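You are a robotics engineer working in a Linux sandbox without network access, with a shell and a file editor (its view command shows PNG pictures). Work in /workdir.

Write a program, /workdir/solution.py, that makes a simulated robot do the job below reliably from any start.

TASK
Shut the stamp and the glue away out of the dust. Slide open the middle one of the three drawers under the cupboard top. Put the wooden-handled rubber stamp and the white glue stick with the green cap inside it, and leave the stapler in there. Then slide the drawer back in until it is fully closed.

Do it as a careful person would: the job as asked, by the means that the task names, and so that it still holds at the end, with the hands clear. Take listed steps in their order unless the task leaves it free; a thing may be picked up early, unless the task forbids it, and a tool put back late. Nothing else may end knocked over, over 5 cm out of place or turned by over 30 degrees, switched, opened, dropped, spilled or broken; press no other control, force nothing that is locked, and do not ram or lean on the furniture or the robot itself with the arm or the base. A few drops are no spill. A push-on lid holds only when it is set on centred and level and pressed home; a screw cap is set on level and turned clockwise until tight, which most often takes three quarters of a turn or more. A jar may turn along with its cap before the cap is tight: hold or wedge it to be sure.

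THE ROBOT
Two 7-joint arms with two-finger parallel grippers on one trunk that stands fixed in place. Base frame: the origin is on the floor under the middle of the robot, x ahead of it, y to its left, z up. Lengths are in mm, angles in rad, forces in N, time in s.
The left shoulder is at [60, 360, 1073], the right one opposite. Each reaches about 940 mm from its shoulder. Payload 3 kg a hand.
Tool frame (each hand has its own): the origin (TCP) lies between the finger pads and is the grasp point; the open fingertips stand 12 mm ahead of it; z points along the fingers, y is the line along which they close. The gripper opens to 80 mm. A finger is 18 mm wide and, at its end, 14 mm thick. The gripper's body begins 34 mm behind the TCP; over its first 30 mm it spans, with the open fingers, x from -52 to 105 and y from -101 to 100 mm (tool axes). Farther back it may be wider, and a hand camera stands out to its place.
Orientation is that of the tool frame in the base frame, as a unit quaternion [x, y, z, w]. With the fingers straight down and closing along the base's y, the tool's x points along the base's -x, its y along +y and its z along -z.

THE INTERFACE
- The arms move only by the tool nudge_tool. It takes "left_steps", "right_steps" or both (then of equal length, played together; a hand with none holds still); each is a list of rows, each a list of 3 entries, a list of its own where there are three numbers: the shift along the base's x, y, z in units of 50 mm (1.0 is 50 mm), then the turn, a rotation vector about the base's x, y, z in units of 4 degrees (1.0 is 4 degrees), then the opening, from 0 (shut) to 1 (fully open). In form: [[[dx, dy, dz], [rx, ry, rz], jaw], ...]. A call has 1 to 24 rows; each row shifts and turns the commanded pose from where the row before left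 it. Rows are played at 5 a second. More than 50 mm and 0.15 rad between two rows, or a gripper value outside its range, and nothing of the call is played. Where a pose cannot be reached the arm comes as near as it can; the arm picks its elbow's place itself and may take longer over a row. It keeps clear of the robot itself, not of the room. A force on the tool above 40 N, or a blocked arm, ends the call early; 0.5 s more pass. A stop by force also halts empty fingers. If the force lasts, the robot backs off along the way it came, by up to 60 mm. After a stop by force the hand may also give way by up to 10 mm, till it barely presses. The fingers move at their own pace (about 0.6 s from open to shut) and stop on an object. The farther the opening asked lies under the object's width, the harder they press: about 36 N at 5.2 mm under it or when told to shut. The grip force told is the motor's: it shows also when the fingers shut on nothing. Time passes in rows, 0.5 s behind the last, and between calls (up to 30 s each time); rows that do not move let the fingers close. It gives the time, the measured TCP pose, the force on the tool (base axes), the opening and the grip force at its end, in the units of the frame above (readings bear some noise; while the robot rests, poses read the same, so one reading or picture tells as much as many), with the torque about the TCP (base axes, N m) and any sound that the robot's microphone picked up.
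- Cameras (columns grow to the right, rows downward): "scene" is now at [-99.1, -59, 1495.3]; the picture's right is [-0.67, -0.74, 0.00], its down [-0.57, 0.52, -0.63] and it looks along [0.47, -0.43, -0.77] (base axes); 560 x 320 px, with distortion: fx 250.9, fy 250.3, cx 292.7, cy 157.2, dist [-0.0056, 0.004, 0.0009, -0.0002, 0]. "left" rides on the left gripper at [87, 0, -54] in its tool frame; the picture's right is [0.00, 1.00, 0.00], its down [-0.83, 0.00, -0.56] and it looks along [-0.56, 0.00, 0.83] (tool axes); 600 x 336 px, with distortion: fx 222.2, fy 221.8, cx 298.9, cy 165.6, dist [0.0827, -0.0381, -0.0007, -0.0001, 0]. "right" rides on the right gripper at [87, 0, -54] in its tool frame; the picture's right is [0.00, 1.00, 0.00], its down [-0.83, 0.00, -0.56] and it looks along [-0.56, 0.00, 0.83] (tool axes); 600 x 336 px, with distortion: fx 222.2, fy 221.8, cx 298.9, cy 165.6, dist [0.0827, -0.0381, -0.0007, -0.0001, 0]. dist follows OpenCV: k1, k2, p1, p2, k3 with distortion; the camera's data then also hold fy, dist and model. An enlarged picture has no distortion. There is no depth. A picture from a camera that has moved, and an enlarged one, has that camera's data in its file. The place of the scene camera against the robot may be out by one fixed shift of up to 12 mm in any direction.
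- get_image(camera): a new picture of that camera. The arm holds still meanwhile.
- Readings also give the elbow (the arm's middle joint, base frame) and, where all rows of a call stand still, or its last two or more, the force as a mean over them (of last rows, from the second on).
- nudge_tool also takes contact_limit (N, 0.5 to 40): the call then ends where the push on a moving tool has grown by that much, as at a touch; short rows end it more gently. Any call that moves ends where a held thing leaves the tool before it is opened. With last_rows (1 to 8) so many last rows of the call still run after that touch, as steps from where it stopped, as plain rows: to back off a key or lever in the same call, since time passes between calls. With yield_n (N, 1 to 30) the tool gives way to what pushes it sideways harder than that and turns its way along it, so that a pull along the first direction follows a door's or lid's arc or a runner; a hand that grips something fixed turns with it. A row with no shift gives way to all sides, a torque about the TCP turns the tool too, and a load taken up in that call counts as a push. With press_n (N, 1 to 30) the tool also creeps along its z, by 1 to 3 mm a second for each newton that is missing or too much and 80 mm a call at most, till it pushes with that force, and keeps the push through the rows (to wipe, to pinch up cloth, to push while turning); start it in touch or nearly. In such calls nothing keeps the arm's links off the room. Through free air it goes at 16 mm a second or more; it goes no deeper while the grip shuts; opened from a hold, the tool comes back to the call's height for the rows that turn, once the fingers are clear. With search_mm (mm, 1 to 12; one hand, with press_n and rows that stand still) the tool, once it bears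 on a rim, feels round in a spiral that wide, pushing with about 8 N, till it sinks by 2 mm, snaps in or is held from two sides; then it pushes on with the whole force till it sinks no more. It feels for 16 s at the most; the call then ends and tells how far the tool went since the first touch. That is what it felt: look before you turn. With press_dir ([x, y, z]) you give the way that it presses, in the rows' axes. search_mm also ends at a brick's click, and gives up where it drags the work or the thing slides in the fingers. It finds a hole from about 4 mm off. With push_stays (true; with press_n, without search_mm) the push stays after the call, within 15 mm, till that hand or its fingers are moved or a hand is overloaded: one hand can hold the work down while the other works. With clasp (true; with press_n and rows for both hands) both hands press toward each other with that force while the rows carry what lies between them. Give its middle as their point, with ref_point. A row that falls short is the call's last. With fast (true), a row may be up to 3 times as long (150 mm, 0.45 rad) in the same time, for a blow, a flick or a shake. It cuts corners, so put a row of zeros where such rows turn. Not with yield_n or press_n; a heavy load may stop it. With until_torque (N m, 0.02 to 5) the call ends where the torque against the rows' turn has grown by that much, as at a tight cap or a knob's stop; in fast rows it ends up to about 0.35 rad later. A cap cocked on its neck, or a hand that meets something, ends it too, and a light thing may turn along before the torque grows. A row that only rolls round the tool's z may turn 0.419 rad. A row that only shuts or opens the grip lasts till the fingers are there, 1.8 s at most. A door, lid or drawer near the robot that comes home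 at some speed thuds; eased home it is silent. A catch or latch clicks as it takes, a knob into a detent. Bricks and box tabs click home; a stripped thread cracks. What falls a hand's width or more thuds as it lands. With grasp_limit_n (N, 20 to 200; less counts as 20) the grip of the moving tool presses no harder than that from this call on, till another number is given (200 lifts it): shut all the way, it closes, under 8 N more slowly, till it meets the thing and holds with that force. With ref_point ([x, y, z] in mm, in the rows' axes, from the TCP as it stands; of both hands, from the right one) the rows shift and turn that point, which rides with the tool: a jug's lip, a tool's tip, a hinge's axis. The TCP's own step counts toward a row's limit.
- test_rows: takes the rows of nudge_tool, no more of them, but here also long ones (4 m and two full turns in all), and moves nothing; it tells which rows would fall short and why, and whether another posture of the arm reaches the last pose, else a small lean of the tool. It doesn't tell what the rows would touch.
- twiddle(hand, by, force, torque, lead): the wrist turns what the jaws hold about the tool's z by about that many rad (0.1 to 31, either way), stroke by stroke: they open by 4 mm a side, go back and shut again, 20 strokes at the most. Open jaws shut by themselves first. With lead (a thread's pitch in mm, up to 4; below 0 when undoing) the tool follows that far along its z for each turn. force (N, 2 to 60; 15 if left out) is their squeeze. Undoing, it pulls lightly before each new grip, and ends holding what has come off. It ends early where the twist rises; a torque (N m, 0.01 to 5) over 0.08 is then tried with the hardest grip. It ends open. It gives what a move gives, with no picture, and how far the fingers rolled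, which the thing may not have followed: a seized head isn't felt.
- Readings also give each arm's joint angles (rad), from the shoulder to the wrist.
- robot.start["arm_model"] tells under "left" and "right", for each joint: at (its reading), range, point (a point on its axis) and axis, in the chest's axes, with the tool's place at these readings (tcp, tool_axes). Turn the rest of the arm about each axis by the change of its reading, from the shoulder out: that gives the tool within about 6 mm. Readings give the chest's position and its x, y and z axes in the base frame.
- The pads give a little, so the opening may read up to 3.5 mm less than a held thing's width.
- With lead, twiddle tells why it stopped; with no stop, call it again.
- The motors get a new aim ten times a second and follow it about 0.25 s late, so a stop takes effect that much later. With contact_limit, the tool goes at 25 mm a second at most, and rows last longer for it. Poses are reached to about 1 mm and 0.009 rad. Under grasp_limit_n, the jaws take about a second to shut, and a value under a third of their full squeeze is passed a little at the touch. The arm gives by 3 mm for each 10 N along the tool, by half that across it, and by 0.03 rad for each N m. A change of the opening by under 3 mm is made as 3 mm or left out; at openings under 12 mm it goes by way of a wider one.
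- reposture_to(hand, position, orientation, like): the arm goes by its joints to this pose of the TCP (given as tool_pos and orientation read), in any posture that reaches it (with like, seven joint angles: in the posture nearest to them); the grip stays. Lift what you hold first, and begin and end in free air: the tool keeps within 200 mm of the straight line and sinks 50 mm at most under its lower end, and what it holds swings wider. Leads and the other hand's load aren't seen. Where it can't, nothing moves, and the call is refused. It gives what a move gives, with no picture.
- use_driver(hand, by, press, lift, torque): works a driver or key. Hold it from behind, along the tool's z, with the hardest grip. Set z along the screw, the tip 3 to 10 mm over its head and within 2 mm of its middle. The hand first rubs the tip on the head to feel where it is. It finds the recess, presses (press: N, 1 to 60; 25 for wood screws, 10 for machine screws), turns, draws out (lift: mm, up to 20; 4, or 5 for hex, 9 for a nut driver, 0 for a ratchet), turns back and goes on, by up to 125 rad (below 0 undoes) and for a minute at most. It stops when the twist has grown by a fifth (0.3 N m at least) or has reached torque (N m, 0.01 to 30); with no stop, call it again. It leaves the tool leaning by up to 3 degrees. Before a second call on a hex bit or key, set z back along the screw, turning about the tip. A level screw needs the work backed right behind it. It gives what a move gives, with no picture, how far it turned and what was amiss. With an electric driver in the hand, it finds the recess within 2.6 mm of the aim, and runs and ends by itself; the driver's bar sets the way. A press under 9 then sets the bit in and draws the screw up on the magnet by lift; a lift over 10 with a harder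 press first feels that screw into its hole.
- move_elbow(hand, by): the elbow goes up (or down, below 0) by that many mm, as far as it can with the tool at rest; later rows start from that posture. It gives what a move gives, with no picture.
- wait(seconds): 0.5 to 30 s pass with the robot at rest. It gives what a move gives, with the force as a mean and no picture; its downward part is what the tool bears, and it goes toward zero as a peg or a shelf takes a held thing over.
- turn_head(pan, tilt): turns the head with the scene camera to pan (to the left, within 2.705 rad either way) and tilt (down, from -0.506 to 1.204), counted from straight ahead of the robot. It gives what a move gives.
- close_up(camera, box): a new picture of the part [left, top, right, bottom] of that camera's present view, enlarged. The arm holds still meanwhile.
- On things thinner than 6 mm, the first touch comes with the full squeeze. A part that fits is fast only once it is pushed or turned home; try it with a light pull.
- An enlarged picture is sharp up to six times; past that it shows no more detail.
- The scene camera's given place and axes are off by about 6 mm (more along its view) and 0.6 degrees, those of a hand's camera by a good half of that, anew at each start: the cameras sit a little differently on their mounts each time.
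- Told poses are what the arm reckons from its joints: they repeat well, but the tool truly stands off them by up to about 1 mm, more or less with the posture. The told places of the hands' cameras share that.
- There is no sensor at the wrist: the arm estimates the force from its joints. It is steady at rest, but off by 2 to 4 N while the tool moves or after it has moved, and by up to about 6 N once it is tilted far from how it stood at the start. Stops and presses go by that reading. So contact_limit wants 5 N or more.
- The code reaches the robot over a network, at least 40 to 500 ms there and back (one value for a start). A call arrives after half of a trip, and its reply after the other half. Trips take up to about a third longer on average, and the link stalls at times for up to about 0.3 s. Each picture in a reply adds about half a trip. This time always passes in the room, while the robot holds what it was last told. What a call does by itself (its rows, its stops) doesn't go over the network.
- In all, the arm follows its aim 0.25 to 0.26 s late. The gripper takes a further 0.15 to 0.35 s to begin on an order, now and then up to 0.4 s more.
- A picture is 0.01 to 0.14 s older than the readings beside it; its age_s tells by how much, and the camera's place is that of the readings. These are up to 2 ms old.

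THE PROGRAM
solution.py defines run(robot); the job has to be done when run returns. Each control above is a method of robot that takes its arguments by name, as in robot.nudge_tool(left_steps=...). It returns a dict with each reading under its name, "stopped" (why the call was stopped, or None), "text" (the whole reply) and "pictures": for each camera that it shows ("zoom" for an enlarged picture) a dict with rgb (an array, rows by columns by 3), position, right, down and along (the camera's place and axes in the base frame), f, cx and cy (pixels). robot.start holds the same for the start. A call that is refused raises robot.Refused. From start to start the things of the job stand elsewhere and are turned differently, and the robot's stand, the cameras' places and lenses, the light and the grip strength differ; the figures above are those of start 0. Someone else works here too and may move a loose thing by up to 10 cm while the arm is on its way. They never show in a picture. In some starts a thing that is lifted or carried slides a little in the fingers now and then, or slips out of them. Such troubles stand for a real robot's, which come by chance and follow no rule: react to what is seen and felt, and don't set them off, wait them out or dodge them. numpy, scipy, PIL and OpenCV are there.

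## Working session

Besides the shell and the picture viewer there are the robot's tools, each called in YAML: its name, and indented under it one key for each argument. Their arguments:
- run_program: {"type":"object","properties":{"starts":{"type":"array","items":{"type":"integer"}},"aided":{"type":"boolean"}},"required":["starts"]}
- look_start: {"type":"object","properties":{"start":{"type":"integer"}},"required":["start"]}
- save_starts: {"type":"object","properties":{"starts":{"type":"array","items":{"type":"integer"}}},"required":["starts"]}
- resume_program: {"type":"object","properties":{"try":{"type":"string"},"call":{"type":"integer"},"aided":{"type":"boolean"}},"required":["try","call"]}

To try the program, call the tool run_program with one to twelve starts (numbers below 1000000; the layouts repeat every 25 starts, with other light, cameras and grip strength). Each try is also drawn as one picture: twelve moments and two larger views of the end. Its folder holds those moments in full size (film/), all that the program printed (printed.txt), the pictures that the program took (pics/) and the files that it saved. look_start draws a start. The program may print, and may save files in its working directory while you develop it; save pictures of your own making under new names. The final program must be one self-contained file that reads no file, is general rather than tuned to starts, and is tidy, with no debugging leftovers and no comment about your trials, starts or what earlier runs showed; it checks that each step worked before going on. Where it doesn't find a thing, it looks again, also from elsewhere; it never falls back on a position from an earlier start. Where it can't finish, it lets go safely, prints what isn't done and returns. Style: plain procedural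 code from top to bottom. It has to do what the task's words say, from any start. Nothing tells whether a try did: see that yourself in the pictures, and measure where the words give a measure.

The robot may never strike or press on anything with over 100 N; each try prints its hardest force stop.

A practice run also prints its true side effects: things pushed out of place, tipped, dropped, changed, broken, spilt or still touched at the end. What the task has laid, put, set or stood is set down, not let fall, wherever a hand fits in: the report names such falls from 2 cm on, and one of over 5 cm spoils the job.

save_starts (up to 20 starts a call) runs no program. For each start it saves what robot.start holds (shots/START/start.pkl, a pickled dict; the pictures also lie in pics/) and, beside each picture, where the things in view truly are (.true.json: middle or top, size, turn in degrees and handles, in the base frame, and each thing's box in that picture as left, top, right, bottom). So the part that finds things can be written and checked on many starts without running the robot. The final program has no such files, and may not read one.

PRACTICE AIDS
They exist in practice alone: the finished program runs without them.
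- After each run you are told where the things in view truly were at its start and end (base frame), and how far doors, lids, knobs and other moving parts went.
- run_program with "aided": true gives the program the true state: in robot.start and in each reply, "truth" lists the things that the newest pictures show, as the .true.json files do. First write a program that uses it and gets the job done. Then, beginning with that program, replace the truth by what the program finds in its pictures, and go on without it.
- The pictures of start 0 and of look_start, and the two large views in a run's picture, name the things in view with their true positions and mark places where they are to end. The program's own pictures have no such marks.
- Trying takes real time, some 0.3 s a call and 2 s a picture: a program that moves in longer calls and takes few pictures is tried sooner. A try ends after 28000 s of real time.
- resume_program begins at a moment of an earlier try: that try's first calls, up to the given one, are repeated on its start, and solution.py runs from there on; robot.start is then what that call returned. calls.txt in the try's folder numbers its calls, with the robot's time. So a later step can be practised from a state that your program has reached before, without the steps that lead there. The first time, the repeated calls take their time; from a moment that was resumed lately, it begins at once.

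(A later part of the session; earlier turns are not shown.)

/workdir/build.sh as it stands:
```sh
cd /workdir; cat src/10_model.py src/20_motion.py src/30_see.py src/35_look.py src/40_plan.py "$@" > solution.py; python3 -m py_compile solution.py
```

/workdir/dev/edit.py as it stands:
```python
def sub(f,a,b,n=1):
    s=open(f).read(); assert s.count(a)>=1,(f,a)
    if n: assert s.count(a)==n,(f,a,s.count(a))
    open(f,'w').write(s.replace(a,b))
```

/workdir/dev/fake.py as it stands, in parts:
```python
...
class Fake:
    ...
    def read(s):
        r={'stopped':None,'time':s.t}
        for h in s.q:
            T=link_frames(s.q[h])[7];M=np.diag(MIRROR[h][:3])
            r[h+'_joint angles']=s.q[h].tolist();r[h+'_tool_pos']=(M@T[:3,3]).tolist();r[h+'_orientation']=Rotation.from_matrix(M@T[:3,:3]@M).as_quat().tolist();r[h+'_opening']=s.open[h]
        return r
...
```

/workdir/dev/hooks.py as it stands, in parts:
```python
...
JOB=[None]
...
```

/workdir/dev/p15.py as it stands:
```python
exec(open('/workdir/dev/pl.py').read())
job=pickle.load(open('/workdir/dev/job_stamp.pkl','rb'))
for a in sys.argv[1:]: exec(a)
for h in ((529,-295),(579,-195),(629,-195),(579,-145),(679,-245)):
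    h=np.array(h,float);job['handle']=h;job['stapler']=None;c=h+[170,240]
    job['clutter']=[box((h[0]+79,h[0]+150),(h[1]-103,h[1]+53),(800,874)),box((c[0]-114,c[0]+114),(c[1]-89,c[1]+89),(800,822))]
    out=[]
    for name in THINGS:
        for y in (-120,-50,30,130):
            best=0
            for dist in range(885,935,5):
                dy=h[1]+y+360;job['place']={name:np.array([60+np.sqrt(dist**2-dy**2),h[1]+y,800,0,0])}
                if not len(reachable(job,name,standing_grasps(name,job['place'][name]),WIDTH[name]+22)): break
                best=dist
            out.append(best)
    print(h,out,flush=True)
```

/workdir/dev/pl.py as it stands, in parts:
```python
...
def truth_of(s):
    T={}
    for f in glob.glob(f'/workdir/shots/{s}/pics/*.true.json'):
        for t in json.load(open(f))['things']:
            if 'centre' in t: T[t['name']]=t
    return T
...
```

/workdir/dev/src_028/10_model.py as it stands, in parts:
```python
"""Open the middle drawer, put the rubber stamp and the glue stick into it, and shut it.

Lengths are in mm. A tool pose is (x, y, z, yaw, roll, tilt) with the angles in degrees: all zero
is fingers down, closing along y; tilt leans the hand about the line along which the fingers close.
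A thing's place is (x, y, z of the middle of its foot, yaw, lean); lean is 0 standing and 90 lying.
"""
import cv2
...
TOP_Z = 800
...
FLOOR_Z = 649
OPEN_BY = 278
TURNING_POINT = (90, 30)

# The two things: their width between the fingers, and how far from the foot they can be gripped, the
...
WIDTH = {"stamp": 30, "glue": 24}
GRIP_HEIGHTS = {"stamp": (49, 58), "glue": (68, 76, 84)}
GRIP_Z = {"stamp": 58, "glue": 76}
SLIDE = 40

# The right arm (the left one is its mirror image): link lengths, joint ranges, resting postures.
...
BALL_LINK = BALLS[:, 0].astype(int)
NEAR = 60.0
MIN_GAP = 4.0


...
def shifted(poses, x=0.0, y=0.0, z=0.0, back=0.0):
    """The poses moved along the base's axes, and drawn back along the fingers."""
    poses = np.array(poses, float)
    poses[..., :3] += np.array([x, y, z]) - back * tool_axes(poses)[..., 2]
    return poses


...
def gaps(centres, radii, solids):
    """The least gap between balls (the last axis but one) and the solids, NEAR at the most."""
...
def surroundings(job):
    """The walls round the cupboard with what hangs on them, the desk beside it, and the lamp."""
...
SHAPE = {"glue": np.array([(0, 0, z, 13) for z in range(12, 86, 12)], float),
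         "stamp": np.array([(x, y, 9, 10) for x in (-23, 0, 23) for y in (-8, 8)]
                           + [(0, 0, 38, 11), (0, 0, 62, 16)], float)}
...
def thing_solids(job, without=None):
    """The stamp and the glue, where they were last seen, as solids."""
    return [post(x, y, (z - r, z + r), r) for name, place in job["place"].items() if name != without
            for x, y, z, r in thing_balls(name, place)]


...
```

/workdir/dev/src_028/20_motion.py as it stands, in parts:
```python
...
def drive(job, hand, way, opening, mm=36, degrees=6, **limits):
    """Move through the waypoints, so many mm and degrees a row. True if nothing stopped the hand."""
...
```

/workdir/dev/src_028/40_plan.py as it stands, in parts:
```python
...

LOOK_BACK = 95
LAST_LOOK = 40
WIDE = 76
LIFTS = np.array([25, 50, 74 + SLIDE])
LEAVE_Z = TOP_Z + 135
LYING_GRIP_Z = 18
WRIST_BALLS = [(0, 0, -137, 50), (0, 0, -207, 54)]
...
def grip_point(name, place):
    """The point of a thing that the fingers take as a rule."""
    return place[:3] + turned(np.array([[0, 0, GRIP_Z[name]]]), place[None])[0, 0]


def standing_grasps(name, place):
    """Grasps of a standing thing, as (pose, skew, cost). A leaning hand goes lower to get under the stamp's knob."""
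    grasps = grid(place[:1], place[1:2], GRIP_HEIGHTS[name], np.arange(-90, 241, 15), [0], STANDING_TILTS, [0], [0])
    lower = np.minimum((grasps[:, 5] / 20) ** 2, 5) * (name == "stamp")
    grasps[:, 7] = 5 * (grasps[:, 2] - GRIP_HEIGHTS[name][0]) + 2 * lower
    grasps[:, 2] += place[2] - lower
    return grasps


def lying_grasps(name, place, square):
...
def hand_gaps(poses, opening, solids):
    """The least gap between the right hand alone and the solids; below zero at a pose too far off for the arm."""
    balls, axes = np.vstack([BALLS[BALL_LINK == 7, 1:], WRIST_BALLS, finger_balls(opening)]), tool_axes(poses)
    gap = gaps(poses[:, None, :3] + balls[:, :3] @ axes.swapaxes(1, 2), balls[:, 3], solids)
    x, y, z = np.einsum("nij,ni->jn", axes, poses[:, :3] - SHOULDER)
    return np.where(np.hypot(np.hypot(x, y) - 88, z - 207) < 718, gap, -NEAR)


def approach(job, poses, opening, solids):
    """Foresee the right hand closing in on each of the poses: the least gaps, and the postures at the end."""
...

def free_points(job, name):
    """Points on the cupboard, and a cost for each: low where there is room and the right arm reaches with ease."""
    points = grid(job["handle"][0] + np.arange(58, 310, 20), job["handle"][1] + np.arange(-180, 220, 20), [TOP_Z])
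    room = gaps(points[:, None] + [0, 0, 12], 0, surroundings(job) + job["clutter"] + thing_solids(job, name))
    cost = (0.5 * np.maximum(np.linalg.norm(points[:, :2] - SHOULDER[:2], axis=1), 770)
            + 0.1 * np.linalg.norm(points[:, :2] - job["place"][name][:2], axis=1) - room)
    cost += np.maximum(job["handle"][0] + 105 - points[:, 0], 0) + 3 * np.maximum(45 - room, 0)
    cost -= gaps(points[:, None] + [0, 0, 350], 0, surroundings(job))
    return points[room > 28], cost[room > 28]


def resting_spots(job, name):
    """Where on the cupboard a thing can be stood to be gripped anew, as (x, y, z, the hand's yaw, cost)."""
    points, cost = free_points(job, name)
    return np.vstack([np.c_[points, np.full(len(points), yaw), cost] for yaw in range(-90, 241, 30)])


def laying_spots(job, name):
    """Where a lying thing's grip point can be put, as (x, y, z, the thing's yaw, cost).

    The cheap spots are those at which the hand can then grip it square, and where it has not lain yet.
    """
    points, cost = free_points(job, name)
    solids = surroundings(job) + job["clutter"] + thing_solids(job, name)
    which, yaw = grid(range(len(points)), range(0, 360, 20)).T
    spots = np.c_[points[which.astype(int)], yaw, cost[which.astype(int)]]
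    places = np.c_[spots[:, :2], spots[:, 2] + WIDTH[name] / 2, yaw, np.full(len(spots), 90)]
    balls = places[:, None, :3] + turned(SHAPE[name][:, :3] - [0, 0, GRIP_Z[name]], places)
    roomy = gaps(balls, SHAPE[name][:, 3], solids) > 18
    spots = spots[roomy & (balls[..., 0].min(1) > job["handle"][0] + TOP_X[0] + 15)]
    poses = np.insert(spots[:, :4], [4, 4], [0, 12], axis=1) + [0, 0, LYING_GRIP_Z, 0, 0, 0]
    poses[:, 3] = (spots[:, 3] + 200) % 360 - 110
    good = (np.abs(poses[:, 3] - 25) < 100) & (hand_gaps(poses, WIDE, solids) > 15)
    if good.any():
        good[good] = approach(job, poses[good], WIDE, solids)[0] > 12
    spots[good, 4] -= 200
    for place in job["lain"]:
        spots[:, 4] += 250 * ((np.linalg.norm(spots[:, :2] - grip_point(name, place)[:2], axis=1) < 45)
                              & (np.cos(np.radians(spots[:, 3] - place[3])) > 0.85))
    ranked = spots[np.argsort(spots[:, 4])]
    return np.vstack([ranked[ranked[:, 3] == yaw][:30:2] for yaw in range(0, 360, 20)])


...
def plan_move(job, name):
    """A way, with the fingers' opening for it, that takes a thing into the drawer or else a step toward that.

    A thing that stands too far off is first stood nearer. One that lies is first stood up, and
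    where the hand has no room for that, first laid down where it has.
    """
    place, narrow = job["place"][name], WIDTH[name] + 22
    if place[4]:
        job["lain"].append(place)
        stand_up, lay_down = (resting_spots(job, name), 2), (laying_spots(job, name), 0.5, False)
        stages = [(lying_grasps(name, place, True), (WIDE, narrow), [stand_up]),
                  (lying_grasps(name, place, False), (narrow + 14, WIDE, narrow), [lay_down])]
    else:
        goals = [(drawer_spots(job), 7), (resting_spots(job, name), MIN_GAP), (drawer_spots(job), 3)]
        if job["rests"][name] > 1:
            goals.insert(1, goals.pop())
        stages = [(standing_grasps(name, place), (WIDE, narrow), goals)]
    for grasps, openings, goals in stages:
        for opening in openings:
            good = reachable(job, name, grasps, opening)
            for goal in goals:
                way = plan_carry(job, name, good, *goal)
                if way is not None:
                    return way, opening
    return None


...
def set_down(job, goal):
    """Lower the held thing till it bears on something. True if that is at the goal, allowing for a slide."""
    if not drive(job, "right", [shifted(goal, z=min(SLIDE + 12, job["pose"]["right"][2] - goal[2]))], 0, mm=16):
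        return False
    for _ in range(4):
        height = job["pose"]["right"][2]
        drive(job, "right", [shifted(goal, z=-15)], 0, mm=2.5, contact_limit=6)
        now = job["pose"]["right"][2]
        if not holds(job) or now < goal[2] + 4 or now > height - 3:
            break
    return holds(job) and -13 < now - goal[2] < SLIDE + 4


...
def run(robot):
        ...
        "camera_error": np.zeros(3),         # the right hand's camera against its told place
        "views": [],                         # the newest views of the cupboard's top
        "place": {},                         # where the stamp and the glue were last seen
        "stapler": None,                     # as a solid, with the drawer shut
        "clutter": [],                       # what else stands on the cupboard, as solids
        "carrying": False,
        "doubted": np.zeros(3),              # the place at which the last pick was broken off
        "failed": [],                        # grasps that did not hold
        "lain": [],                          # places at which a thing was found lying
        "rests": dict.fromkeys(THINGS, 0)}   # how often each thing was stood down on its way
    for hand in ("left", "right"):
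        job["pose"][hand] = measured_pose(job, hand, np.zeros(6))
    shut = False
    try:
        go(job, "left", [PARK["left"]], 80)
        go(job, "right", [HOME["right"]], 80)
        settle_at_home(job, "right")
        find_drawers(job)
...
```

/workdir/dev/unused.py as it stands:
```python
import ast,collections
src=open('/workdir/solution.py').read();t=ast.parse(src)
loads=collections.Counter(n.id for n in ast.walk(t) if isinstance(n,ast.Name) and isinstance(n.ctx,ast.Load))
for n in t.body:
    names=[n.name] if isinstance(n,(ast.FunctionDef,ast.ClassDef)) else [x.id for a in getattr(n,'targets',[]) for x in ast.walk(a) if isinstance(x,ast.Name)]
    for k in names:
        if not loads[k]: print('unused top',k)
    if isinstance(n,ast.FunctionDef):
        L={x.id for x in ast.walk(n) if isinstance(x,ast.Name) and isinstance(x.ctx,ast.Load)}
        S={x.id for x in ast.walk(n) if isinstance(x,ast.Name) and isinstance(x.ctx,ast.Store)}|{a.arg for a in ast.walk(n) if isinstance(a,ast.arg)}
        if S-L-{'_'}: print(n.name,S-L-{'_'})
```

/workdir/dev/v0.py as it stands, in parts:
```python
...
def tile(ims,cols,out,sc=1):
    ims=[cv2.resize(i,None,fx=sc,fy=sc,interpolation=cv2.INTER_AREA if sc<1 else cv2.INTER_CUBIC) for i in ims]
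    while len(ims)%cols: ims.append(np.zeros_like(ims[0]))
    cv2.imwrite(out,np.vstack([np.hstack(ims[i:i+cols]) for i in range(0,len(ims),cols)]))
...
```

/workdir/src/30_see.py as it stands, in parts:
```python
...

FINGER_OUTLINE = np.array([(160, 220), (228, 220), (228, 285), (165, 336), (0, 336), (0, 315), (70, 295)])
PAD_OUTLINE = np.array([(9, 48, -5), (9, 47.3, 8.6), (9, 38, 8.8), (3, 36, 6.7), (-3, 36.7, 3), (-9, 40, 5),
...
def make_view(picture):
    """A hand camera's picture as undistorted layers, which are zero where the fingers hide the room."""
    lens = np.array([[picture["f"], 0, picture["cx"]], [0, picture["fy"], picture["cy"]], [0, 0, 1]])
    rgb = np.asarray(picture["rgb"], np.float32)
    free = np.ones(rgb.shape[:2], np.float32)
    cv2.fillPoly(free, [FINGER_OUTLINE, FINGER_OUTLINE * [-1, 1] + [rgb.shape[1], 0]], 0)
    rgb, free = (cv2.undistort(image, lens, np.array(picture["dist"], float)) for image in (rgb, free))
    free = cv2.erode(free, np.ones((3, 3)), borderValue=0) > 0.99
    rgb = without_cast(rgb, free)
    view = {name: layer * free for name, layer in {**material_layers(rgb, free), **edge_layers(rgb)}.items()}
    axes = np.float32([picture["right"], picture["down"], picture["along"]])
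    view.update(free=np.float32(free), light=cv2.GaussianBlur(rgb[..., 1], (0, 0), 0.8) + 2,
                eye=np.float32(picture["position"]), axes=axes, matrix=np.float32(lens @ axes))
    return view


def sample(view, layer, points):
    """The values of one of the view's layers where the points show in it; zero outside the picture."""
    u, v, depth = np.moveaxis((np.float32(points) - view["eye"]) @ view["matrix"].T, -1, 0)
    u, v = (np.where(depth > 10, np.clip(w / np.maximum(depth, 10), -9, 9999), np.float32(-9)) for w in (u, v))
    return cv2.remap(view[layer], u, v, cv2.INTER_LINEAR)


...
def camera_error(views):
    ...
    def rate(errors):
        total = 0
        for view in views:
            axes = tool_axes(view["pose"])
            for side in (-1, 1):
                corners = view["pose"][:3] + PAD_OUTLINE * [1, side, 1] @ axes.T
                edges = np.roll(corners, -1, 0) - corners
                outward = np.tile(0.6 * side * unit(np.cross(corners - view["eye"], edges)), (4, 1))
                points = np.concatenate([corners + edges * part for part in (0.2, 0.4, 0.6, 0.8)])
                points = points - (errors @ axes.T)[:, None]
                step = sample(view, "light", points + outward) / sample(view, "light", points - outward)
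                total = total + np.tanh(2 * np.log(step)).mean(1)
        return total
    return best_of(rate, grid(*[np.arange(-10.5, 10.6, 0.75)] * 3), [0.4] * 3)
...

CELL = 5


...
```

```bash
cd /workdir && cat > dev/q1.py <<'E'
exec(open('/workdir/dev/pl.py').read())
for s in range(20):
    T={}
    for k in (s,s+100,s+125): T.update(truth_of(k))
    h=np.array(T['middle cupboard drawer']['handles'][0][:2])
    print(s,h,*[f"{(np.array(T[n]['centre'][:2])-h)} R{np.linalg.norm(np.array(T[n]['centre'][:2])-[60,-360]):.0f} L{np.linalg.norm(np.array(T[n]['centre'][:2])-[60,360]):.0f}" for n in ('rubber stamp','glue stick')])
E
python3 dev/q1.py
```

```text
0 [ 529. -295.] [352.  45.] R828 L1023 [242. -60.] R711 L1008
1 [ 529. -295.] [198. -91.] R668 L1001 [319.  -6.] R790 L1029
2 [ 579. -245.] [351. 137.] R906 L988 [302.   8.] R830 L1015
3 [ 629. -295.] [282. -48.] R851 L1104 [207. -25.] R777 L1032
4 [ 529. -195.] [174. 149.] R716 L760 [246. 172.] R790 L811
5 [ 529. -195.] [220. -75.] R695 L934 [ 325. -100.] R797 L1029
6 [ 529. -145.] [202. -47.] R692 L869 [101. 181.] R694 L656
7 [ 579. -145.] [244.  17.] R797 L906 [315.  37.] R871 L956
8 [ 529. -145.] [208.  52.] R728 L815 [309.   1.] R807 L927
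9 [ 529. -195.] [ 56. 168.] R622 L652 [296. 111.] R813 L885
10 [ 579. -245.] [282. -26.] R806 L1020 [346.  30.] R877 L1039
11 [ 529. -195.] [277.  28.] R771 L913 [248. -87.] R721 L962
12 [ 529. -295.] [407.  44.] R883 L1068 [190.  33.] R666 L906
13 [ 529. -245.] [224.  73.] R718 L874 [149. 102.] R655 L797
14 [ 529. -295.] [283. -16.] R754 L1008 [ 335. -122.] R806 L1118
15 [ 679. -245.] [223. -11.] R848 L1043 [89. 92.] R738 L874
16 [ 629. -195.] [205. 122.] R825 L887 [ 76. 107.] R700 L785
17 [ 579. -245.] [339. 170.] R904 L962 [ 193. -125.] R712 L1020
18 [ 579. -195.] [286.  86.] R843 L932 [192. -33.] R723 L923
19 [ 529. -145.] [268. -16.] R763 L903 [216.  44.] R732 L826
```

```bash
cd /workdir && python3 - <<'E'
exec(open('dev/edit.py').read())
f='src/40_plan.py'
sub(f,'''    """Grasps of a standing thing, as (pose, skew, cost). A leaning hand goes lower to get under the stamp's knob."""
''','''    """Grasps of a standing thing, as (pose, skew, cost).

    A leaning hand goes lower to get under the stamp's knob. The dearest grasps, with the ends of
    the fingers, are for a thing at the limit of the arm's reach.
    """
''')
sub(f,'''    grasps[:, 2] += place[2] - lower
    return grasps
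''','''    grasps[:, 2] += place[2] - lower
    stretched = grasps[np.abs(grasps[:, 5]) >= 45]
    return np.vstack([grasps, np.c_[shifted(stretched[:, :6], back=6), stretched[:, 6:] + [0, 150]]])
''')
sub(f,'''def resting_spots(job, name):
    """Where on the cupboard a thing can be stood to be gripped anew, as (x, y, z, the hand's yaw, cost)."""
    points, cost = free_points(job, name)
    return''','''def within_easy_reach(job, name, poses):
    """For each of the poses over the cupboard, whether the right hand gets there with room to spare."""
    solids = top_solids(job, name)
    good = hand_gaps(poses, WIDE, solids) > 15
    if good.any():
        good[good] = approach(job, poses[good], WIDE, solids)[0] > 12
    return good


def resting_spots(job, name):
    """Where on the cupboard a thing can be stood to be gripped anew, as (x, y, z, the hand's yaw, cost).

    The cheap spots are those at which the hand can then grip it with little lean, and where it has not stood yet.
    """
    points, cost = free_points(job, name)
    for yaw, tilt in ((0, 20), (0, 0), (90, 0)):
        poses = np.c_[points + [0, 0, GRIP_Z[name]], np.tile([yaw, 0, tilt], (len(points), 1))]
        cost -= 40 * within_easy_reach(job, name, poses)
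    for place in job["been"][name]:
        cost += 250 * (np.linalg.norm(points - place[:3], axis=1) < 30) * (place[4] == 0)
    return''')
sub(f,'''def free_points(job, name):''','''def top_solids(job, name):
    """What stands on and round the cupboard, apart from the named thing."""
    return surroundings(job) + job["clutter"] + thing_solids(job, name)


def free_points(job, name):''')
sub(f,'0, surroundings(job) + job["clutter"] + thing_solids(job, name))','0, top_solids(job, name))')
sub(f,'''    solids = surroundings(job) + job["clutter"] + thing_solids(job, name)
    which, yaw''','''    which, yaw''')
sub(f,'gaps(balls, SHAPE[name][:, 3], solids) > 18','gaps(balls, SHAPE[name][:, 3], top_solids(job, name)) > 18')
sub(f,'''    good = (np.abs(poses[:, 3] - 25) < 100) & (hand_gaps(poses, WIDE, solids) > 15)
    if good.any():
        good[good] = approach(job, poses[good], WIDE, solids)[0] > 12
    spots[good, 4] -= 200
    for place in job["lain"]:
        spots[:, 4] += 250 * ((np.linalg.norm(spots[:, :2] - grip_point(name, place)[:2], axis=1) < 45)
                              & (np.cos(np.radians(spots[:, 3] - place[3])) > 0.85))
''','''    handy = np.abs(poses[:, 3] - 25) < 100
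    spots[handy, 4] -= 200 * within_easy_reach(job, name, poses[handy])
    for place in job["been"][name]:
        spots[:, 4] += 250 * ((np.linalg.norm(spots[:, :2] - grip_point(name, place)[:2], axis=1) < 45)
                              & (np.cos(np.radians(spots[:, 3] - place[3])) > 0.85) & (place[4] > 0))
''')
sub(f,'''    if place[4]:
        job["lain"].append(place)
''','''    job["been"][name].append(place)
    if place[4]:
''')
sub(f,'''        "lain": [],                          # places at which a thing was found lying
''','''        "been": {"stamp": [], "glue": []},   # the places from which each thing's moves were planned
''')
sub('src/10_model.py','GRIP_HEIGHTS = {"stamp": (49, 58)','GRIP_HEIGHTS = {"stamp": (49, 58)')
E
OMP_NUM_THREADS=1 python3 dev/smoke.py say=1 at=679,-145,251,-17,301,222,119,104 133 | head -14 | cut -c1-170 | grep -v reachable; (OMP_NUM_THREADS=1 python3 dev/p15.py > dev/s1.txt & OMP_NUM_THREADS=1 python3 dev/p15.py 'JOINT_LOW[3]=0.48' > dev/s2.txt; wait); cat dev/s1.txt dev/s2.txt
```

```text
plan glue 278.0 (array([222., 119., 876., 180.,   0., -45.]), array([-88., -58., 725., 105.,   0., -45.]), 4)
plan stamp 278.0 (array([251., -17., 845., 210.,   0., -38.]), array([ 98., 100., 845., 120.,   0., -38.]), 4)
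plan stamp 278.0 (array([ 98., 100., 849., -75.,   0.,   0.]), array([-101.,   58.,  698.,  -90.,    0.,    0.]), 4)
133 x g>in/0 x s>top/0 x s>in/0 sim 163 cpu 7
[ 529. -295.] [915, 895, 900, 910, 920, 895, 900, 920]
[ 579. -195.] [885, 900, 910, 910, 905, 915, 920, 920]
[ 629. -195.] [890, 900, 910, 910, 905, 915, 920, 920]
[ 579. -145.] [0, 900, 910, 910, 905, 915, 915, 920]
[ 679. -245.] [895, 910, 910, 910, 915, 920, 920, 920]
[ 529. -295.] [915, 895, 900, 915, 920, 895, 900, 920]
[ 579. -195.] [890, 900, 915, 915, 905, 920, 920, 920]
[ 629. -195.] [890, 900, 910, 915, 905, 920, 920, 920]
[ 579. -145.] [885, 900, 915, 915, 905, 920, 920, 920]
[ 679. -245.] [900, 910, 915, 915, 915, 920, 920, 920]
```

```bash
cd /workdir && sed -i 's/GRIP_HEIGHTS = {"stamp": (49, 58)/GRIP_HEIGHTS = {"stamp": (49, 58, 66)/' src/10_model.py && OMP_NUM_THREADS=1 python3 dev/p15.py; cat > dev/exp_tips.py <<'E'

_standing_grasps=standing_grasps
def standing_grasps(name,place):
    g=_standing_grasps(name,place)
    if len(JOB[0]['been'][name])==1: g[:,7]=-g[:,7]*3
    return g
E
sh build.sh dev/hooks.py dev/exp_tips.py; grep -n "wrap('plan_move'" dev/hooks.py
```

```text
[ 529. -295.] [915, 895, 900, 915, 920, 895, 900, 920]
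[ 579. -195.] [895, 900, 915, 915, 905, 915, 920, 920]
[ 629. -195.] [895, 900, 915, 915, 905, 915, 920, 920]
[ 579. -145.] [895, 900, 915, 915, 905, 915, 915, 920]
[ 679. -245.] [910, 910, 910, 915, 915, 920, 920, 920]
60:wrap('plan_move',_pl)
```

run_program:
  starts: [102,117,112]
  aided: true

```text
start 102: the program ran to its end; ended at 356 s after 155 calls; force stops 0; side effects: none; picture: runs/030_start102/film.png
truly, at the start (base frame, mm): middle cupboard drawer middle [761.0, -245.0, 685.0], slid to 0.0 (shut 0.0, open 290.0); rubber stamp middle [930.0, -108.0, 839.0], turned -148.0 degrees; glue stick middle [881.0, -237.0, 848.0], turned -34.0 degrees; parcel scale tare button middle [621.0, -75.0, 819.0], slid to -0.0 (shut 0.0, open 2.0); parcel scale middle [707.0, -20.0, 809.0], turned -90.0 degrees; tape dispenser middle [690.0, -270.0, 836.0], turned -90.0 degrees; desk lamp middle [831.0, -500.0, 1028.0], turned -90.0 degrees; left cupboard drawer middle [759.0, -11.0, 685.0], slid to 0.0 (shut 0.0, open 290.0)
truly, at the end (base frame, mm): middle cupboard drawer middle [761.0, -245.0, 685.0], slid to 0.0 (shut 0.0, open 290.0); rubber stamp middle [754.0, -185.0, 688.0], turned -178.0 degrees; parcel scale tare button middle [621.0, -75.0, 819.0], slid to -0.0 (shut 0.0, open 2.0); tape dispenser middle [690.0, -270.0, 836.0], turned -90.0 degrees; parcel scale middle [707.0, -20.0, 809.0], turned -90.0 degrees
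truly, parts that move: middle cupboard drawer slides from 0 (shut) to 290 (open) mm: 0 at the start, 0 to 277.5 on the way, 0 at the end; parcel scale tare button slides from 0 (shut) to 2 (open) mm: -0 at the start, -0 to -0 on the way, -0 at the end; left cupboard drawer slides from 0 (shut) to 290 (open) mm: 0 at the start, 0 to 0 on the way, 0 at the end; right cupboard drawer slides from 0 (shut) to 290 (open) mm: 0 at the start, 0 to 0 on the way, 0 at the end; left cupboard door turns from 0 (shut) to 90 (open) degrees: 0 at the start, 0 to 0 on the way, 0 at the end; right cupboard door turns from 0 (shut) to 90 (open) degrees: 0 at the start, 0 to 0 on the way, 0 at the end; stapler arm turns from 0 (shut) to 9 (open) degrees: -0 at the start, -0 to -0 on the way, -0 at the end; desk lamp switch slides from 0 (shut) to 2 (open) mm: -0 at the start, -0 to -0 on the way, -0 at the end
solution.py:498: RuntimeWarning: divide by zero encountered in log
  total = total + np.tanh(2 * np.log(step)).mean(1)
G in+5; S rest+1; S in-1; shut True 0.2 t 352

start 117: the program ran to its end; ended at 299 s after 123 calls; force stops 0; side effects: none; picture: runs/030_start117/film.png
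truly, at the start (base frame, mm): middle cupboard drawer middle [761.0, -245.0, 685.0], slid to 0.0 (shut 0.0, open 290.0); rubber stamp middle [918.0, -75.0, 839.0], turned 140.0 degrees; glue stick middle [772.0, -370.0, 848.0], turned -95.0 degrees; parcel scale tare button middle [654.0, -122.0, 819.0], slid to -0.0 (shut 0.0, open 2.0); parcel scale middle [740.0, -67.0, 809.0], turned -90.0 degrees; tape dispenser middle [690.0, -270.0, 836.0], turned -90.0 degrees; left cupboard drawer middle [759.0, -11.0, 685.0], slid to 0.0 (shut 0.0, open 290.0); desk lamp middle [831.0, -500.0, 1028.0], turned -90.0 degrees
truly, at the end (base frame, mm): middle cupboard drawer middle [485.0, -245.0, 685.0], slid to 276.4 (shut 0.0, open 290.0); rubber stamp middle [923.0, -73.0, 839.0], turned 136.0 degrees; middle cupboard drawer top [538.0, -245.0, 649.0], turned -90.0 degrees; glue stick middle [478.0, -309.0, 697.0], turned -98.0 degrees; ink pad middle [950.0, 30.0, 807.0], turned -90.0 degrees; parcel scale middle [740.0, -67.0, 809.0], turned -90.0 degrees; left cupboard drawer middle [759.0, -11.0, 685.0], slid to 0.0 (shut 0.0, open 290.0); desk lamp cord middle [995.0, -293.0, 837.0]; parcel scale tare button middle [654.0, -122.0, 819.0], slid to -0.0 (shut 0.0, open 2.0); desk lamp plug middle [1042.0, -250.0, 980.0], turned -90.0 degrees; tape dispenser middle [690.0, -270.0, 836.0], turned -90.0 degrees; owl pouch middle [777.0, 286.0, 759.0], its own corners [[664.0, 368.0, 762.0], [659.0, 222.0, 766.0], [699.0, 197.0, 761.0], [964.0, 281.0, 762.0]], 98% lying open; desk lamp middle [831.0, -500.0, 1028.0], turned -90.0 degrees
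truly, parts that move: middle cupboard drawer slides from 0 (shut) to 290 (open) mm: 0 at the start, 0 to 276.4 on the way, 276.4 at the end; parcel scale tare button slides from 0 (shut) to 2 (open) mm: -0 at the start, -0 to -0 on the way, -0 at the end; left cupboard drawer slides from 0 (shut) to 290 (open) mm: 0 at the start, 0 to 0 on the way, 0 at the end; right cupboard drawer slides from 0 (shut) to 290 (open) mm: 0 at the start, 0 to 0 on the way, 0 at the end; left cupboard door turns from 0 (shut) to 90 (open) degrees: 0 at the start, 0 to 0 on the way, 0 at the end; right cupboard door turns from 0 (shut) to 90 (open) degrees: 0 at the start, 0 to 0 on the way, 0 at the end; stapler arm turns from 0 (shut) to 9 (open) degrees: -0 at the start, -0 to -0 on the way, -0 at the end; desk lamp switch slides from 0 (shut) to 2 (open) mm: -0 at the start, -0 to -0 on the way, -0 at the end
G in+1; S   STOP 212.8 ['drive', 'rise', 'lift'] [911.6, -75.7, 914.8] stopped in row 4 (right hand): the held thing left the tool; the commanded pose is now the measured one
S rest-15 FAILED; rest-15 FAILED; Stopped: the stamp could not be set down
Not done: the stamp was not seen in the drawer.
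Not done: the drawer was not seen fully closed.

start 112: the program ran to its end; ended at 333 s after 151 calls; force stops 0; side effects: none; picture: runs/030_start112/film.png
truly, at the start (base frame, mm): middle cupboard drawer middle [711.0, -295.0, 685.0], slid to 0.0 (shut 0.0, open 290.0); rubber stamp middle [936.0, -251.0, 839.0], turned 68.0 degrees; glue stick middle [719.0, -262.0, 848.0], turned 68.0 degrees; parcel scale tare button middle [552.0, -125.0, 819.0], slid to -0.0 (shut 0.0, open 2.0); parcel scale middle [638.0, -70.0, 809.0], turned -90.0 degrees; tape dispenser middle [640.0, -320.0, 836.0], turned -90.0 degrees; left cupboard drawer middle [709.0, -61.0, 685.0], slid to 0.0 (shut 0.0, open 290.0); desk lamp middle [781.0, -550.0, 1028.0], turned -90.0 degrees
truly, at the end (base frame, mm): middle cupboard drawer middle [711.0, -295.0, 685.0], slid to -0.0 (shut 0.0, open 290.0); rubber stamp middle [704.0, -237.0, 688.0], turned 23.0 degrees; glue stick middle [703.0, -358.0, 697.0], turned 25.0 degrees; parcel scale tare button middle [552.0, -125.0, 819.0], slid to -0.0 (shut 0.0, open 2.0); tape dispenser middle [640.0, -320.0, 836.0], turned -90.0 degrees; parcel scale middle [638.0, -70.0, 809.0], turned -90.0 degrees
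truly, parts that move: middle cupboard drawer slides from 0 (shut) to 290 (open) mm: 0 at the start, 0 to 278.2 on the way, -0 at the end; parcel scale tare button slides from 0 (shut) to 2 (open) mm: -0 at the start, -0 to -0 on the way, -0 at the end; left cupboard drawer slides from 0 (shut) to 290 (open) mm: 0 at the start, 0 to 0 on the way, 0 at the end; right cupboard drawer slides from 0 (shut) to 290 (open) mm: 0 at the start, 0 to 0 on the way, 0 at the end; left cupboard door turns from 0 (shut) to 90 (open) degrees: 0 at the start, 0 to 0 on the way, 0 at the end; right cupboard door turns from 0 (shut) to 90 (open) degrees: 0 at the start, 0 to 0 on the way, 0 at the end; stapler arm turns from 0 (shut) to 9 (open) degrees: -0 at the start, -0 to -0 on the way, -0 at the end; desk lamp switch slides from 0 (shut) to 2 (open) mm: -0 at the start, -0 to -0 on the way, -0 at the end
G in+0; S rest+1; S in+0; shut True 0.6 t 330
```

```bash
cd /workdir && awk '$1>=205' runs/030_start117/log.txt | grep -v "look_from\|'travel'\|search\|settle" | sed 's/ q \[[^]]*\]//' | cut -c1-250 | tail -32
```

```text
205 still stamp True err [-2.3 -0.5  0. ] 2 tilt 0
209 mv ['drive', 'pick_up', 'g'] [911.3, -75.0, 866.1] F [-1.4, 1.5, 5.1] open 75.6 None [([918.0, -75.0, 839.0], 0), ([478.0, -309.0, 697.0], 0)]
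211 mv ['set_fingers', 'pick_up', 'g'] [911.3, -75.1, 865.8] F [-1.2, 1.5, 4.6] open 29.4 None [([918.0, -75.0, 839.0], 0), ([478.0, -309.0, 697.0], 0)]
211 pick stamp True 29.4
213 mv ['drive', 'rise', 'lift'] [911.6, -75.7, 914.8] F [-2.4, 1.9, 3.4] open 0.0 stopped in row 4 (right hand): the held thing left the tool; the commanded pose is now the measured one [([918.0, -75.0, 839.0], 0), ([478.0, -309.0, 697.0], 0)]
214 mv ['set_fingers', 'move_thing', 'fill_drawer'] [911.6, -75.7, 914.9] F [-2.8, 1.4, 3.3] open 0.0 None [([918.0, -75.0, 839.0], 0), ([478.0, -309.0, 697.0], 0)]
216 mv ['drive', 'rise', 'move_thing'] [911.1, -76.2, 935.2] F [-1.3, 0.4, 3.8] open 0.0 None [([918.0, -75.0, 839.0], 0), ([478.0, -309.0, 697.0], 0)]
240 clutter 4 [169.  183.5 811.  112.5  90.   11.    0. ] [114.  -24.  811.   77.5  32.5  11.  -90. ] [371.5 271.  811.   57.5  40.   11.   90. ] [114.  -21.5 837.   75.   32.5  37.   90. ]
246 plan stamp ([916.0, -78.0, 844.0, 195.0, 0.0, -45.0], [836.0, -226.0, 844.0, 180.0, 0.0, -45.0], 4, 76)
254 mv ['drive', 'go', 'pick_up'] [730.6, -131.5, 983.3] F [-2.6, 2.4, 3.8] open 76.0 None [([918.0, -75.0, 839.0], 0), ([478.0, -309.0, 697.0], 0)]
257 mv ['drive', 'go', 'pick_up'] [851.6, -94.0, 911.6] F [-0.3, 0.7, 3.1] open 76.0 None [([918.0, -75.0, 839.0], 0), ([478.0, -309.0, 697.0], 0)]
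257 still stamp True err [-2.7 -1.7  0. ] 0 tilt 0
261 mv ['drive', 'pick_up', 'g'] [887.7, -83.2, 872.9] F [-1.3, 0.4, 3.4] open 76.0 None [([918.0, -75.0, 839.0], 0), ([478.0, -309.0, 697.0], 0)]
261 still stamp True err [-3.1 -1.3  0. ] 2 tilt 0
265 mv ['drive', 'pick_up', 'g'] [914.9, -75.5, 844.2] F [-1.4, -0.3, 3.0] open 76.0 None [([918.0, -75.0, 839.0], 0), ([478.0, -309.0, 697.0], 0)]
267 mv ['set_fingers', 'pick_up', 'g'] [915.0, -76.1, 843.8] F [-1.3, -0.1, 3.6] open 25.7 None [([918.0, -75.0, 839.0], 0), ([478.0, -309.0, 697.0], 0)]
267 pick stamp True 25.7
269 mv ['drive', 'rise', 'lift'] [914.6, -76.6, 893.7] F [-0.4, 0.8, 1.8] open 25.7 None [([917.0, -76.0, 889.0], 0), ([478.0, -309.0, 697.0], 0)]
272 mv ['drive', 'move_thing', 'fill_drawer'] [835.6, -225.7, 894.1] F [-0.7, 1.8, 3.7] open 25.7 None [([839.0, -226.0, 889.0], 0), ([478.0, -309.0, 697.0], 0)]
273 mv ['drive', 'set_down', 'g'] [835.8, -225.6, 893.9] F [-0.9, 1.6, 3.7] open 25.7 None [([839.0, -226.0, 889.0], 0), ([478.0, -309.0, 697.0], 0)]
278 mv ['drive', 'set_down', 'g'] [836.9, -225.7, 835.9] F [-3.0, 1.4, 6.9] open 14.9 None [([848.0, -226.0, 842.0], 6), ([478.0, -309.0, 697.0], 0)]
280 mv ['drive', 'set_down', 'g'] [837.6, -225.1, 834.8] F [-3.8, 1.3, 11.9] open 14.9 None [([848.0, -225.0, 841.0], 5), ([478.0, -309.0, 697.0], 0)]
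280 down False -15.0
282 mv ['drive', 'rise', 'move_thing'] [836.2, -225.7, 893.2] F [-2.5, 1.0, 2.7] open 14.9 None [([847.0, -225.0, 899.0], 6), ([478.0, -309.0, 697.0], 0)]
284 mv ['drive', 'move_thing', 'fill_drawer'] [915.0, -76.4, 893.6] F [-0.8, -0.1, 2.8] open 14.9 None [([925.0, -73.0, 899.0], 5), ([478.0, -309.0, 697.0], 0)]
285 mv ['drive', 'set_down', 'g'] [914.9, -76.2, 893.8] F [-0.8, -0.2, 2.9] open 14.9 None [([925.0, -73.0, 900.0], 5), ([478.0, -309.0, 697.0], 0)]
291 mv ['drive', 'set_down', 'g'] [914.9, -75.3, 835.1] F [-0.5, 0.4, 5.9] open 14.6 None [([925.0, -72.0, 841.0], 5), ([478.0, -309.0, 697.0], 0)]
292 mv ['drive', 'set_down', 'g'] [915.9, -75.2, 834.4] F [-0.9, 1.2, 11.8] open 14.6 None [([926.0, -72.0, 841.0], 5), ([478.0, -309.0, 697.0], 0)]
292 down False -15.0
294 mv ['drive', 'let_go', 'run'] [915.5, -75.4, 833.3] F [0.3, 0.8, 3.2] open 14.9 stopped in row 3 (right hand): the force on the tool changed by as much as was asked; the commanded pose now lies on the row's line, as far along as the tool got [([9
296 mv ['set_fingers', 'let_go', 'run'] [914.8, -75.4, 833.6] F [-1.8, 0.0, 3.7] open 32.9 None [([923.0, -73.0, 839.0], 0), ([478.0, -309.0, 697.0], 0)]
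298 mv ['drive', 'let_go', 'run'] [890.4, -82.1, 857.5] F [-0.6, 0.8, 1.8] open 32.9 None [([923.0, -73.0, 839.0], 0), ([478.0, -309.0, 697.0], 0)]
```

```bash
cd /workdir && python3 - <<'E'
exec(open('dev/edit.py').read())
f='src/40_plan.py'
sub(f,'''        drive(job, "right", [shifted(goal, z=-15)], 0, mm=2.5, contact_limit=6)
        now = job["pose"]["right"][2]
''','''        drive(job, "right", [shifted(goal, z=-19)], 0, mm=3, contact_limit=6)
        now = job["state"]["right_tool_pos"][2]
''')
sub(f,'-13 < now - goal[2]','-16 < now - goal[2]')
f='src/30_see.py'
sub(f,'(0, 0), 0.8) + 2,','(0, 0), 0.8),')
sub(f,'''                step = sample(view, "light", points + outward) / sample(view, "light", points - outward)
                total = total + np.tanh(2 * np.log(step)).mean(1)
''','''                outside, inside = (sample(view, "light", points + step) + 2 for step in (outward, -outward))
                total = total + np.tanh(2 * np.log(outside / inside)).mean(1)
''')
E
grep -n '"light"\|light=' src/*.py | cut -c1-150; grep -l Warning runs/0*/printed.txt; grep -h "handle" runs/030_start102/log.txt runs/027_start77/log.txt | grep cam; grep -h " pick stamp True" runs/02[0-9]*/log.txt runs/030*/log.txt | awk '{print int($5)}' | sort -n | uniq -c | tr '\n' ';'; grep -h " down " runs/02[0-9]*/log.txt | awk '{print int($4/3)*3}' | sort -n | uniq -c | tr '\n' ';'
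```

```text
src/30_see.py:64:    view.update(free=np.float32(free), light=cv2.GaussianBlur(rgb[..., 1], (0, 0), 0.8),
src/30_see.py:112:                outside, inside = (sample(view, "light", points + step) + 2 for step in (outward, -outward))
runs/030_start102/printed.txt
10 handle [ 579.4 -245. ] cam [-6.8  4.  -4.7] 0.5744349502739396 [[579.0, -245.0, 705.0]]
10 handle [ 579.1 -245.2] cam [-4.7  5.5  2.4] 0.5222582782514564 [[579.0, -245.0, 705.0]]
      2 24;      7 25;     27 26;     22 27;      1 28;      5 29;      5 30;      1 -6;      1 -3;    106 0;      1 9;      1 30;      1 39;
```

```bash
cd /workdir && sh build.sh && awk 'length>120{print FILENAME": "FNR": "length}' solution.py; python3 dev/unused.py; cat > dev/reg.sh <<'E'
cd /workdir; export OMP_NUM_THREADS=1
(python3 dev/smoke.py random=1 seed=21 $(seq 100 119) $(seq 125 144) $(seq 0 9)  > dev/s1.txt 2>&1; python3 dev/smoke.py lie=glue seed=11 $(seq 0 19) > dev/s3.txt 2>&1;  python3 dev/smoke.py $(seq 0 9) > dev/s5.txt 2>&1) &
(python3 dev/smoke.py random=1 seed=22 $(seq 100 119) $(seq 125 144) $(seq 10 19) > dev/s2.txt 2>&1; python3 dev/smoke.py lie=stamp seed=12 $(seq 0 19) > dev/s4.txt 2>&1; python3 dev/smoke.py $(seq 10 19) > dev/s6.txt 2>&1); wait
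E
sh dev/reg.sh; echo done
```

```text
unused top run
Still running in the background as job /tmp/bash_jobs.1000/d5dc739a9810 (pid 8322).
```

```bash
cd /workdir && cat dev/s[1-6].txt | grep -c sim; cat dev/s[1-6].txt | grep -A1 -E "Not done|Stopped|Error|NOWAY|Warn" | cut -c1-170; cat dev/s[1-6].txt | awk '{n=gsub(/>top/,"");c[n]++} END{for(k in c) print k" rests: "c[k]}'; cat dev/s[1-6].txt | awk '/cpu/{print $NF}' | sort -n | tail -2
```

```text
160
Not done: the glue was not seen in the drawer.
112 [ 629. -195.] [327. -49. 192.] [ 339. -122.  106.] s>top/0 s>in/0 sim 176 cpu 7
--
100 [ 529. -195.] [ 356. -118.  200.] [ 273. -119.  172.] g>in/0 NOWAY[-88.  58. 935.  75.   0.  20.] s>in/0 sim 170 cpu 7
101 [ 529. -295.] [ 205. -101.  133.] [384.  -8.  67.] s>in/0 g>in/0 sim 175 cpu 7
--
Not done: the stamp was not seen in the drawer.
17 [ 579. -195.] [387. -85. 180.] [317. 183. 128.] g>in/0 sim 152 cpu 5
--
Not done: the stamp was not seen in the drawer.
2 [351. 137. 126.] g>in/0 sim 147 cpu 6
0 rests: 105
1 rests: 30
2 rests: 23
3 rests: 4
4 rests: 1
17
24
```

```bash
cd /workdir && python3 - <<'E'
exec(open('dev/edit.py').read())
f='src/10_model.py'
sub(f,'''"""Open the middle drawer, put the rubber stamp and the glue stick into it, and shut it.

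''','''"""Open the middle drawer, put the rubber stamp and the glue stick into it, and shut it.

The right hand's camera finds the handles and the things. Ways among them are first tried on a
model of the arms, and each step is checked by the fingers' opening, by touch or by a new picture.

''')
sub(f,'OPEN_BY = 278\nTURNING_POINT = (90, 30)\n','OPEN_BY = 278\nTURNING_POINT = (90, 30)   # over this point the hand has room to turn\n')
sub(f,'GRIP_Z = {"stamp": 58, "glue": 76}\nSLIDE = 40\n','GRIP_Z = {"stamp": 58, "glue": 76}   # the middle of the knob and of the cap\nSLIDE = 40   # how far a held thing may slide down in the fingers\n')
sub(f,'NEAR = 60.0\nMIN_GAP = 4.0\n','NEAR = 60.0   # wider gaps than this are not measured\nMIN_GAP = 4.0\n')
f='src/30_see.py'
sub(f,'FINGER_OUTLINE = np','# A finger in the picture (pixels), its pad in the tool frame, and the oak\'s red, green and blue in white light.\nFINGER_OUTLINE = np')
sub(f,'CELL = 5\n','CELL = 5\n')
f='src/40_plan.py'
sub(f,'''LOOK_BACK = 95
LAST_LOOK = 40
WIDE = 76
LIFTS = np.array([25, 50, 74 + SLIDE])
LEAVE_Z = TOP_Z + 135
''','''LOOK_BACK = 95   # the hand looks at a thing from so far before the grasp,
LAST_LOOK = 40   # and again from so far
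WIDE = 76
LIFTS = np.array([25, 50, 74 + SLIDE])   # how high a thing is carried over the bare top, low clutter and tall clutter
LEAVE_Z = TOP_Z + 135
''')
E
sh build.sh; awk 'length>120{print FILENAME": "FNR": "length}' solution.py; grep -n -i -E "truth|pickle|open\(|debug|trial|start [0-9]|hook|TODO" solution.py; sed -n 1,45p solution.py; rm -rf dev/src_031; cp -r src dev/src_031; md5sum solution.py
```

```text
"""Open the middle drawer, put the rubber stamp and the glue stick into it, and shut it.

The right hand's camera finds the handles and the things. Ways among them are first tried on a
model of the arms, and each step is checked by the fingers' opening, by touch or by a new picture.

Lengths are in mm. A tool pose is (x, y, z, yaw, roll, tilt) with the angles in degrees: all zero
is fingers down, closing along y; tilt leans the hand about the line along which the fingers close.
A thing's place is (x, y, z of the middle of its foot, yaw, lean); lean is 0 standing and 90 lying.
"""
import cv2
import numpy as np
from scipy import ndimage
from scipy.spatial.transform import Rotation

# The cupboard. x and y count from the middle of the shut middle drawer's handle, z from the floor.
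HANDLE_Z = 705
HANDLE_HALF = 48
DRAWER_PITCH = 231
TOP_Z = 800
SCALE_Z = 818
TOP_X = (26, 458)
TOP_HALF = 364
PANEL_X = (32, 50)
PANEL_Z = 771
WALL_Z = 747
INSIDE_X = 60
INSIDE_HALF = 99
FLOOR_Z = 649
OPEN_BY = 278
TURNING_POINT = (90, 30)   # over this point the hand has room to turn

# The two things: their width between the fingers, and how far from the foot they can be gripped, the
# surest first. A low grip leaves room for a slide, and the stamp then hangs by its knob.
THINGS = ("stamp", "glue")
WIDTH = {"stamp": 30, "glue": 24}
GRIP_HEIGHTS = {"stamp": (49, 58, 66), "glue": (68, 76, 84)}
GRIP_Z = {"stamp": 58, "glue": 76}   # the middle of the knob and of the cap
SLIDE = 40   # how far a held thing may slide down in the fingers

# The right arm (the left one is its mirror image): link lengths, joint ranges, resting postures.
LINKS = [(0, 0, 0), (0, 0, -1), (0, 316, 1), (82.5, 0, 1), (-82.5, 384, -1), (0, 0, 1), (88, 0, 1)]
JOINT_SIGN = np.array([1, 1, 1, -1, 1, -1, 1])
JOINT_ZERO = np.array([0, 0, 0, 0, 0, np.pi, np.pi / 4])
JOINT_LOW = np.array([-2.862, -1.728, -1.8, 0.55, -2.862, -0.576, -3.648])
JOINT_HIGH = np.array([2.862, 1.728, 1.8, 3.037, 2.862, 3.124, 2.077])
071af56f088342ca81e43fd595e9fa43  solution.py
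```

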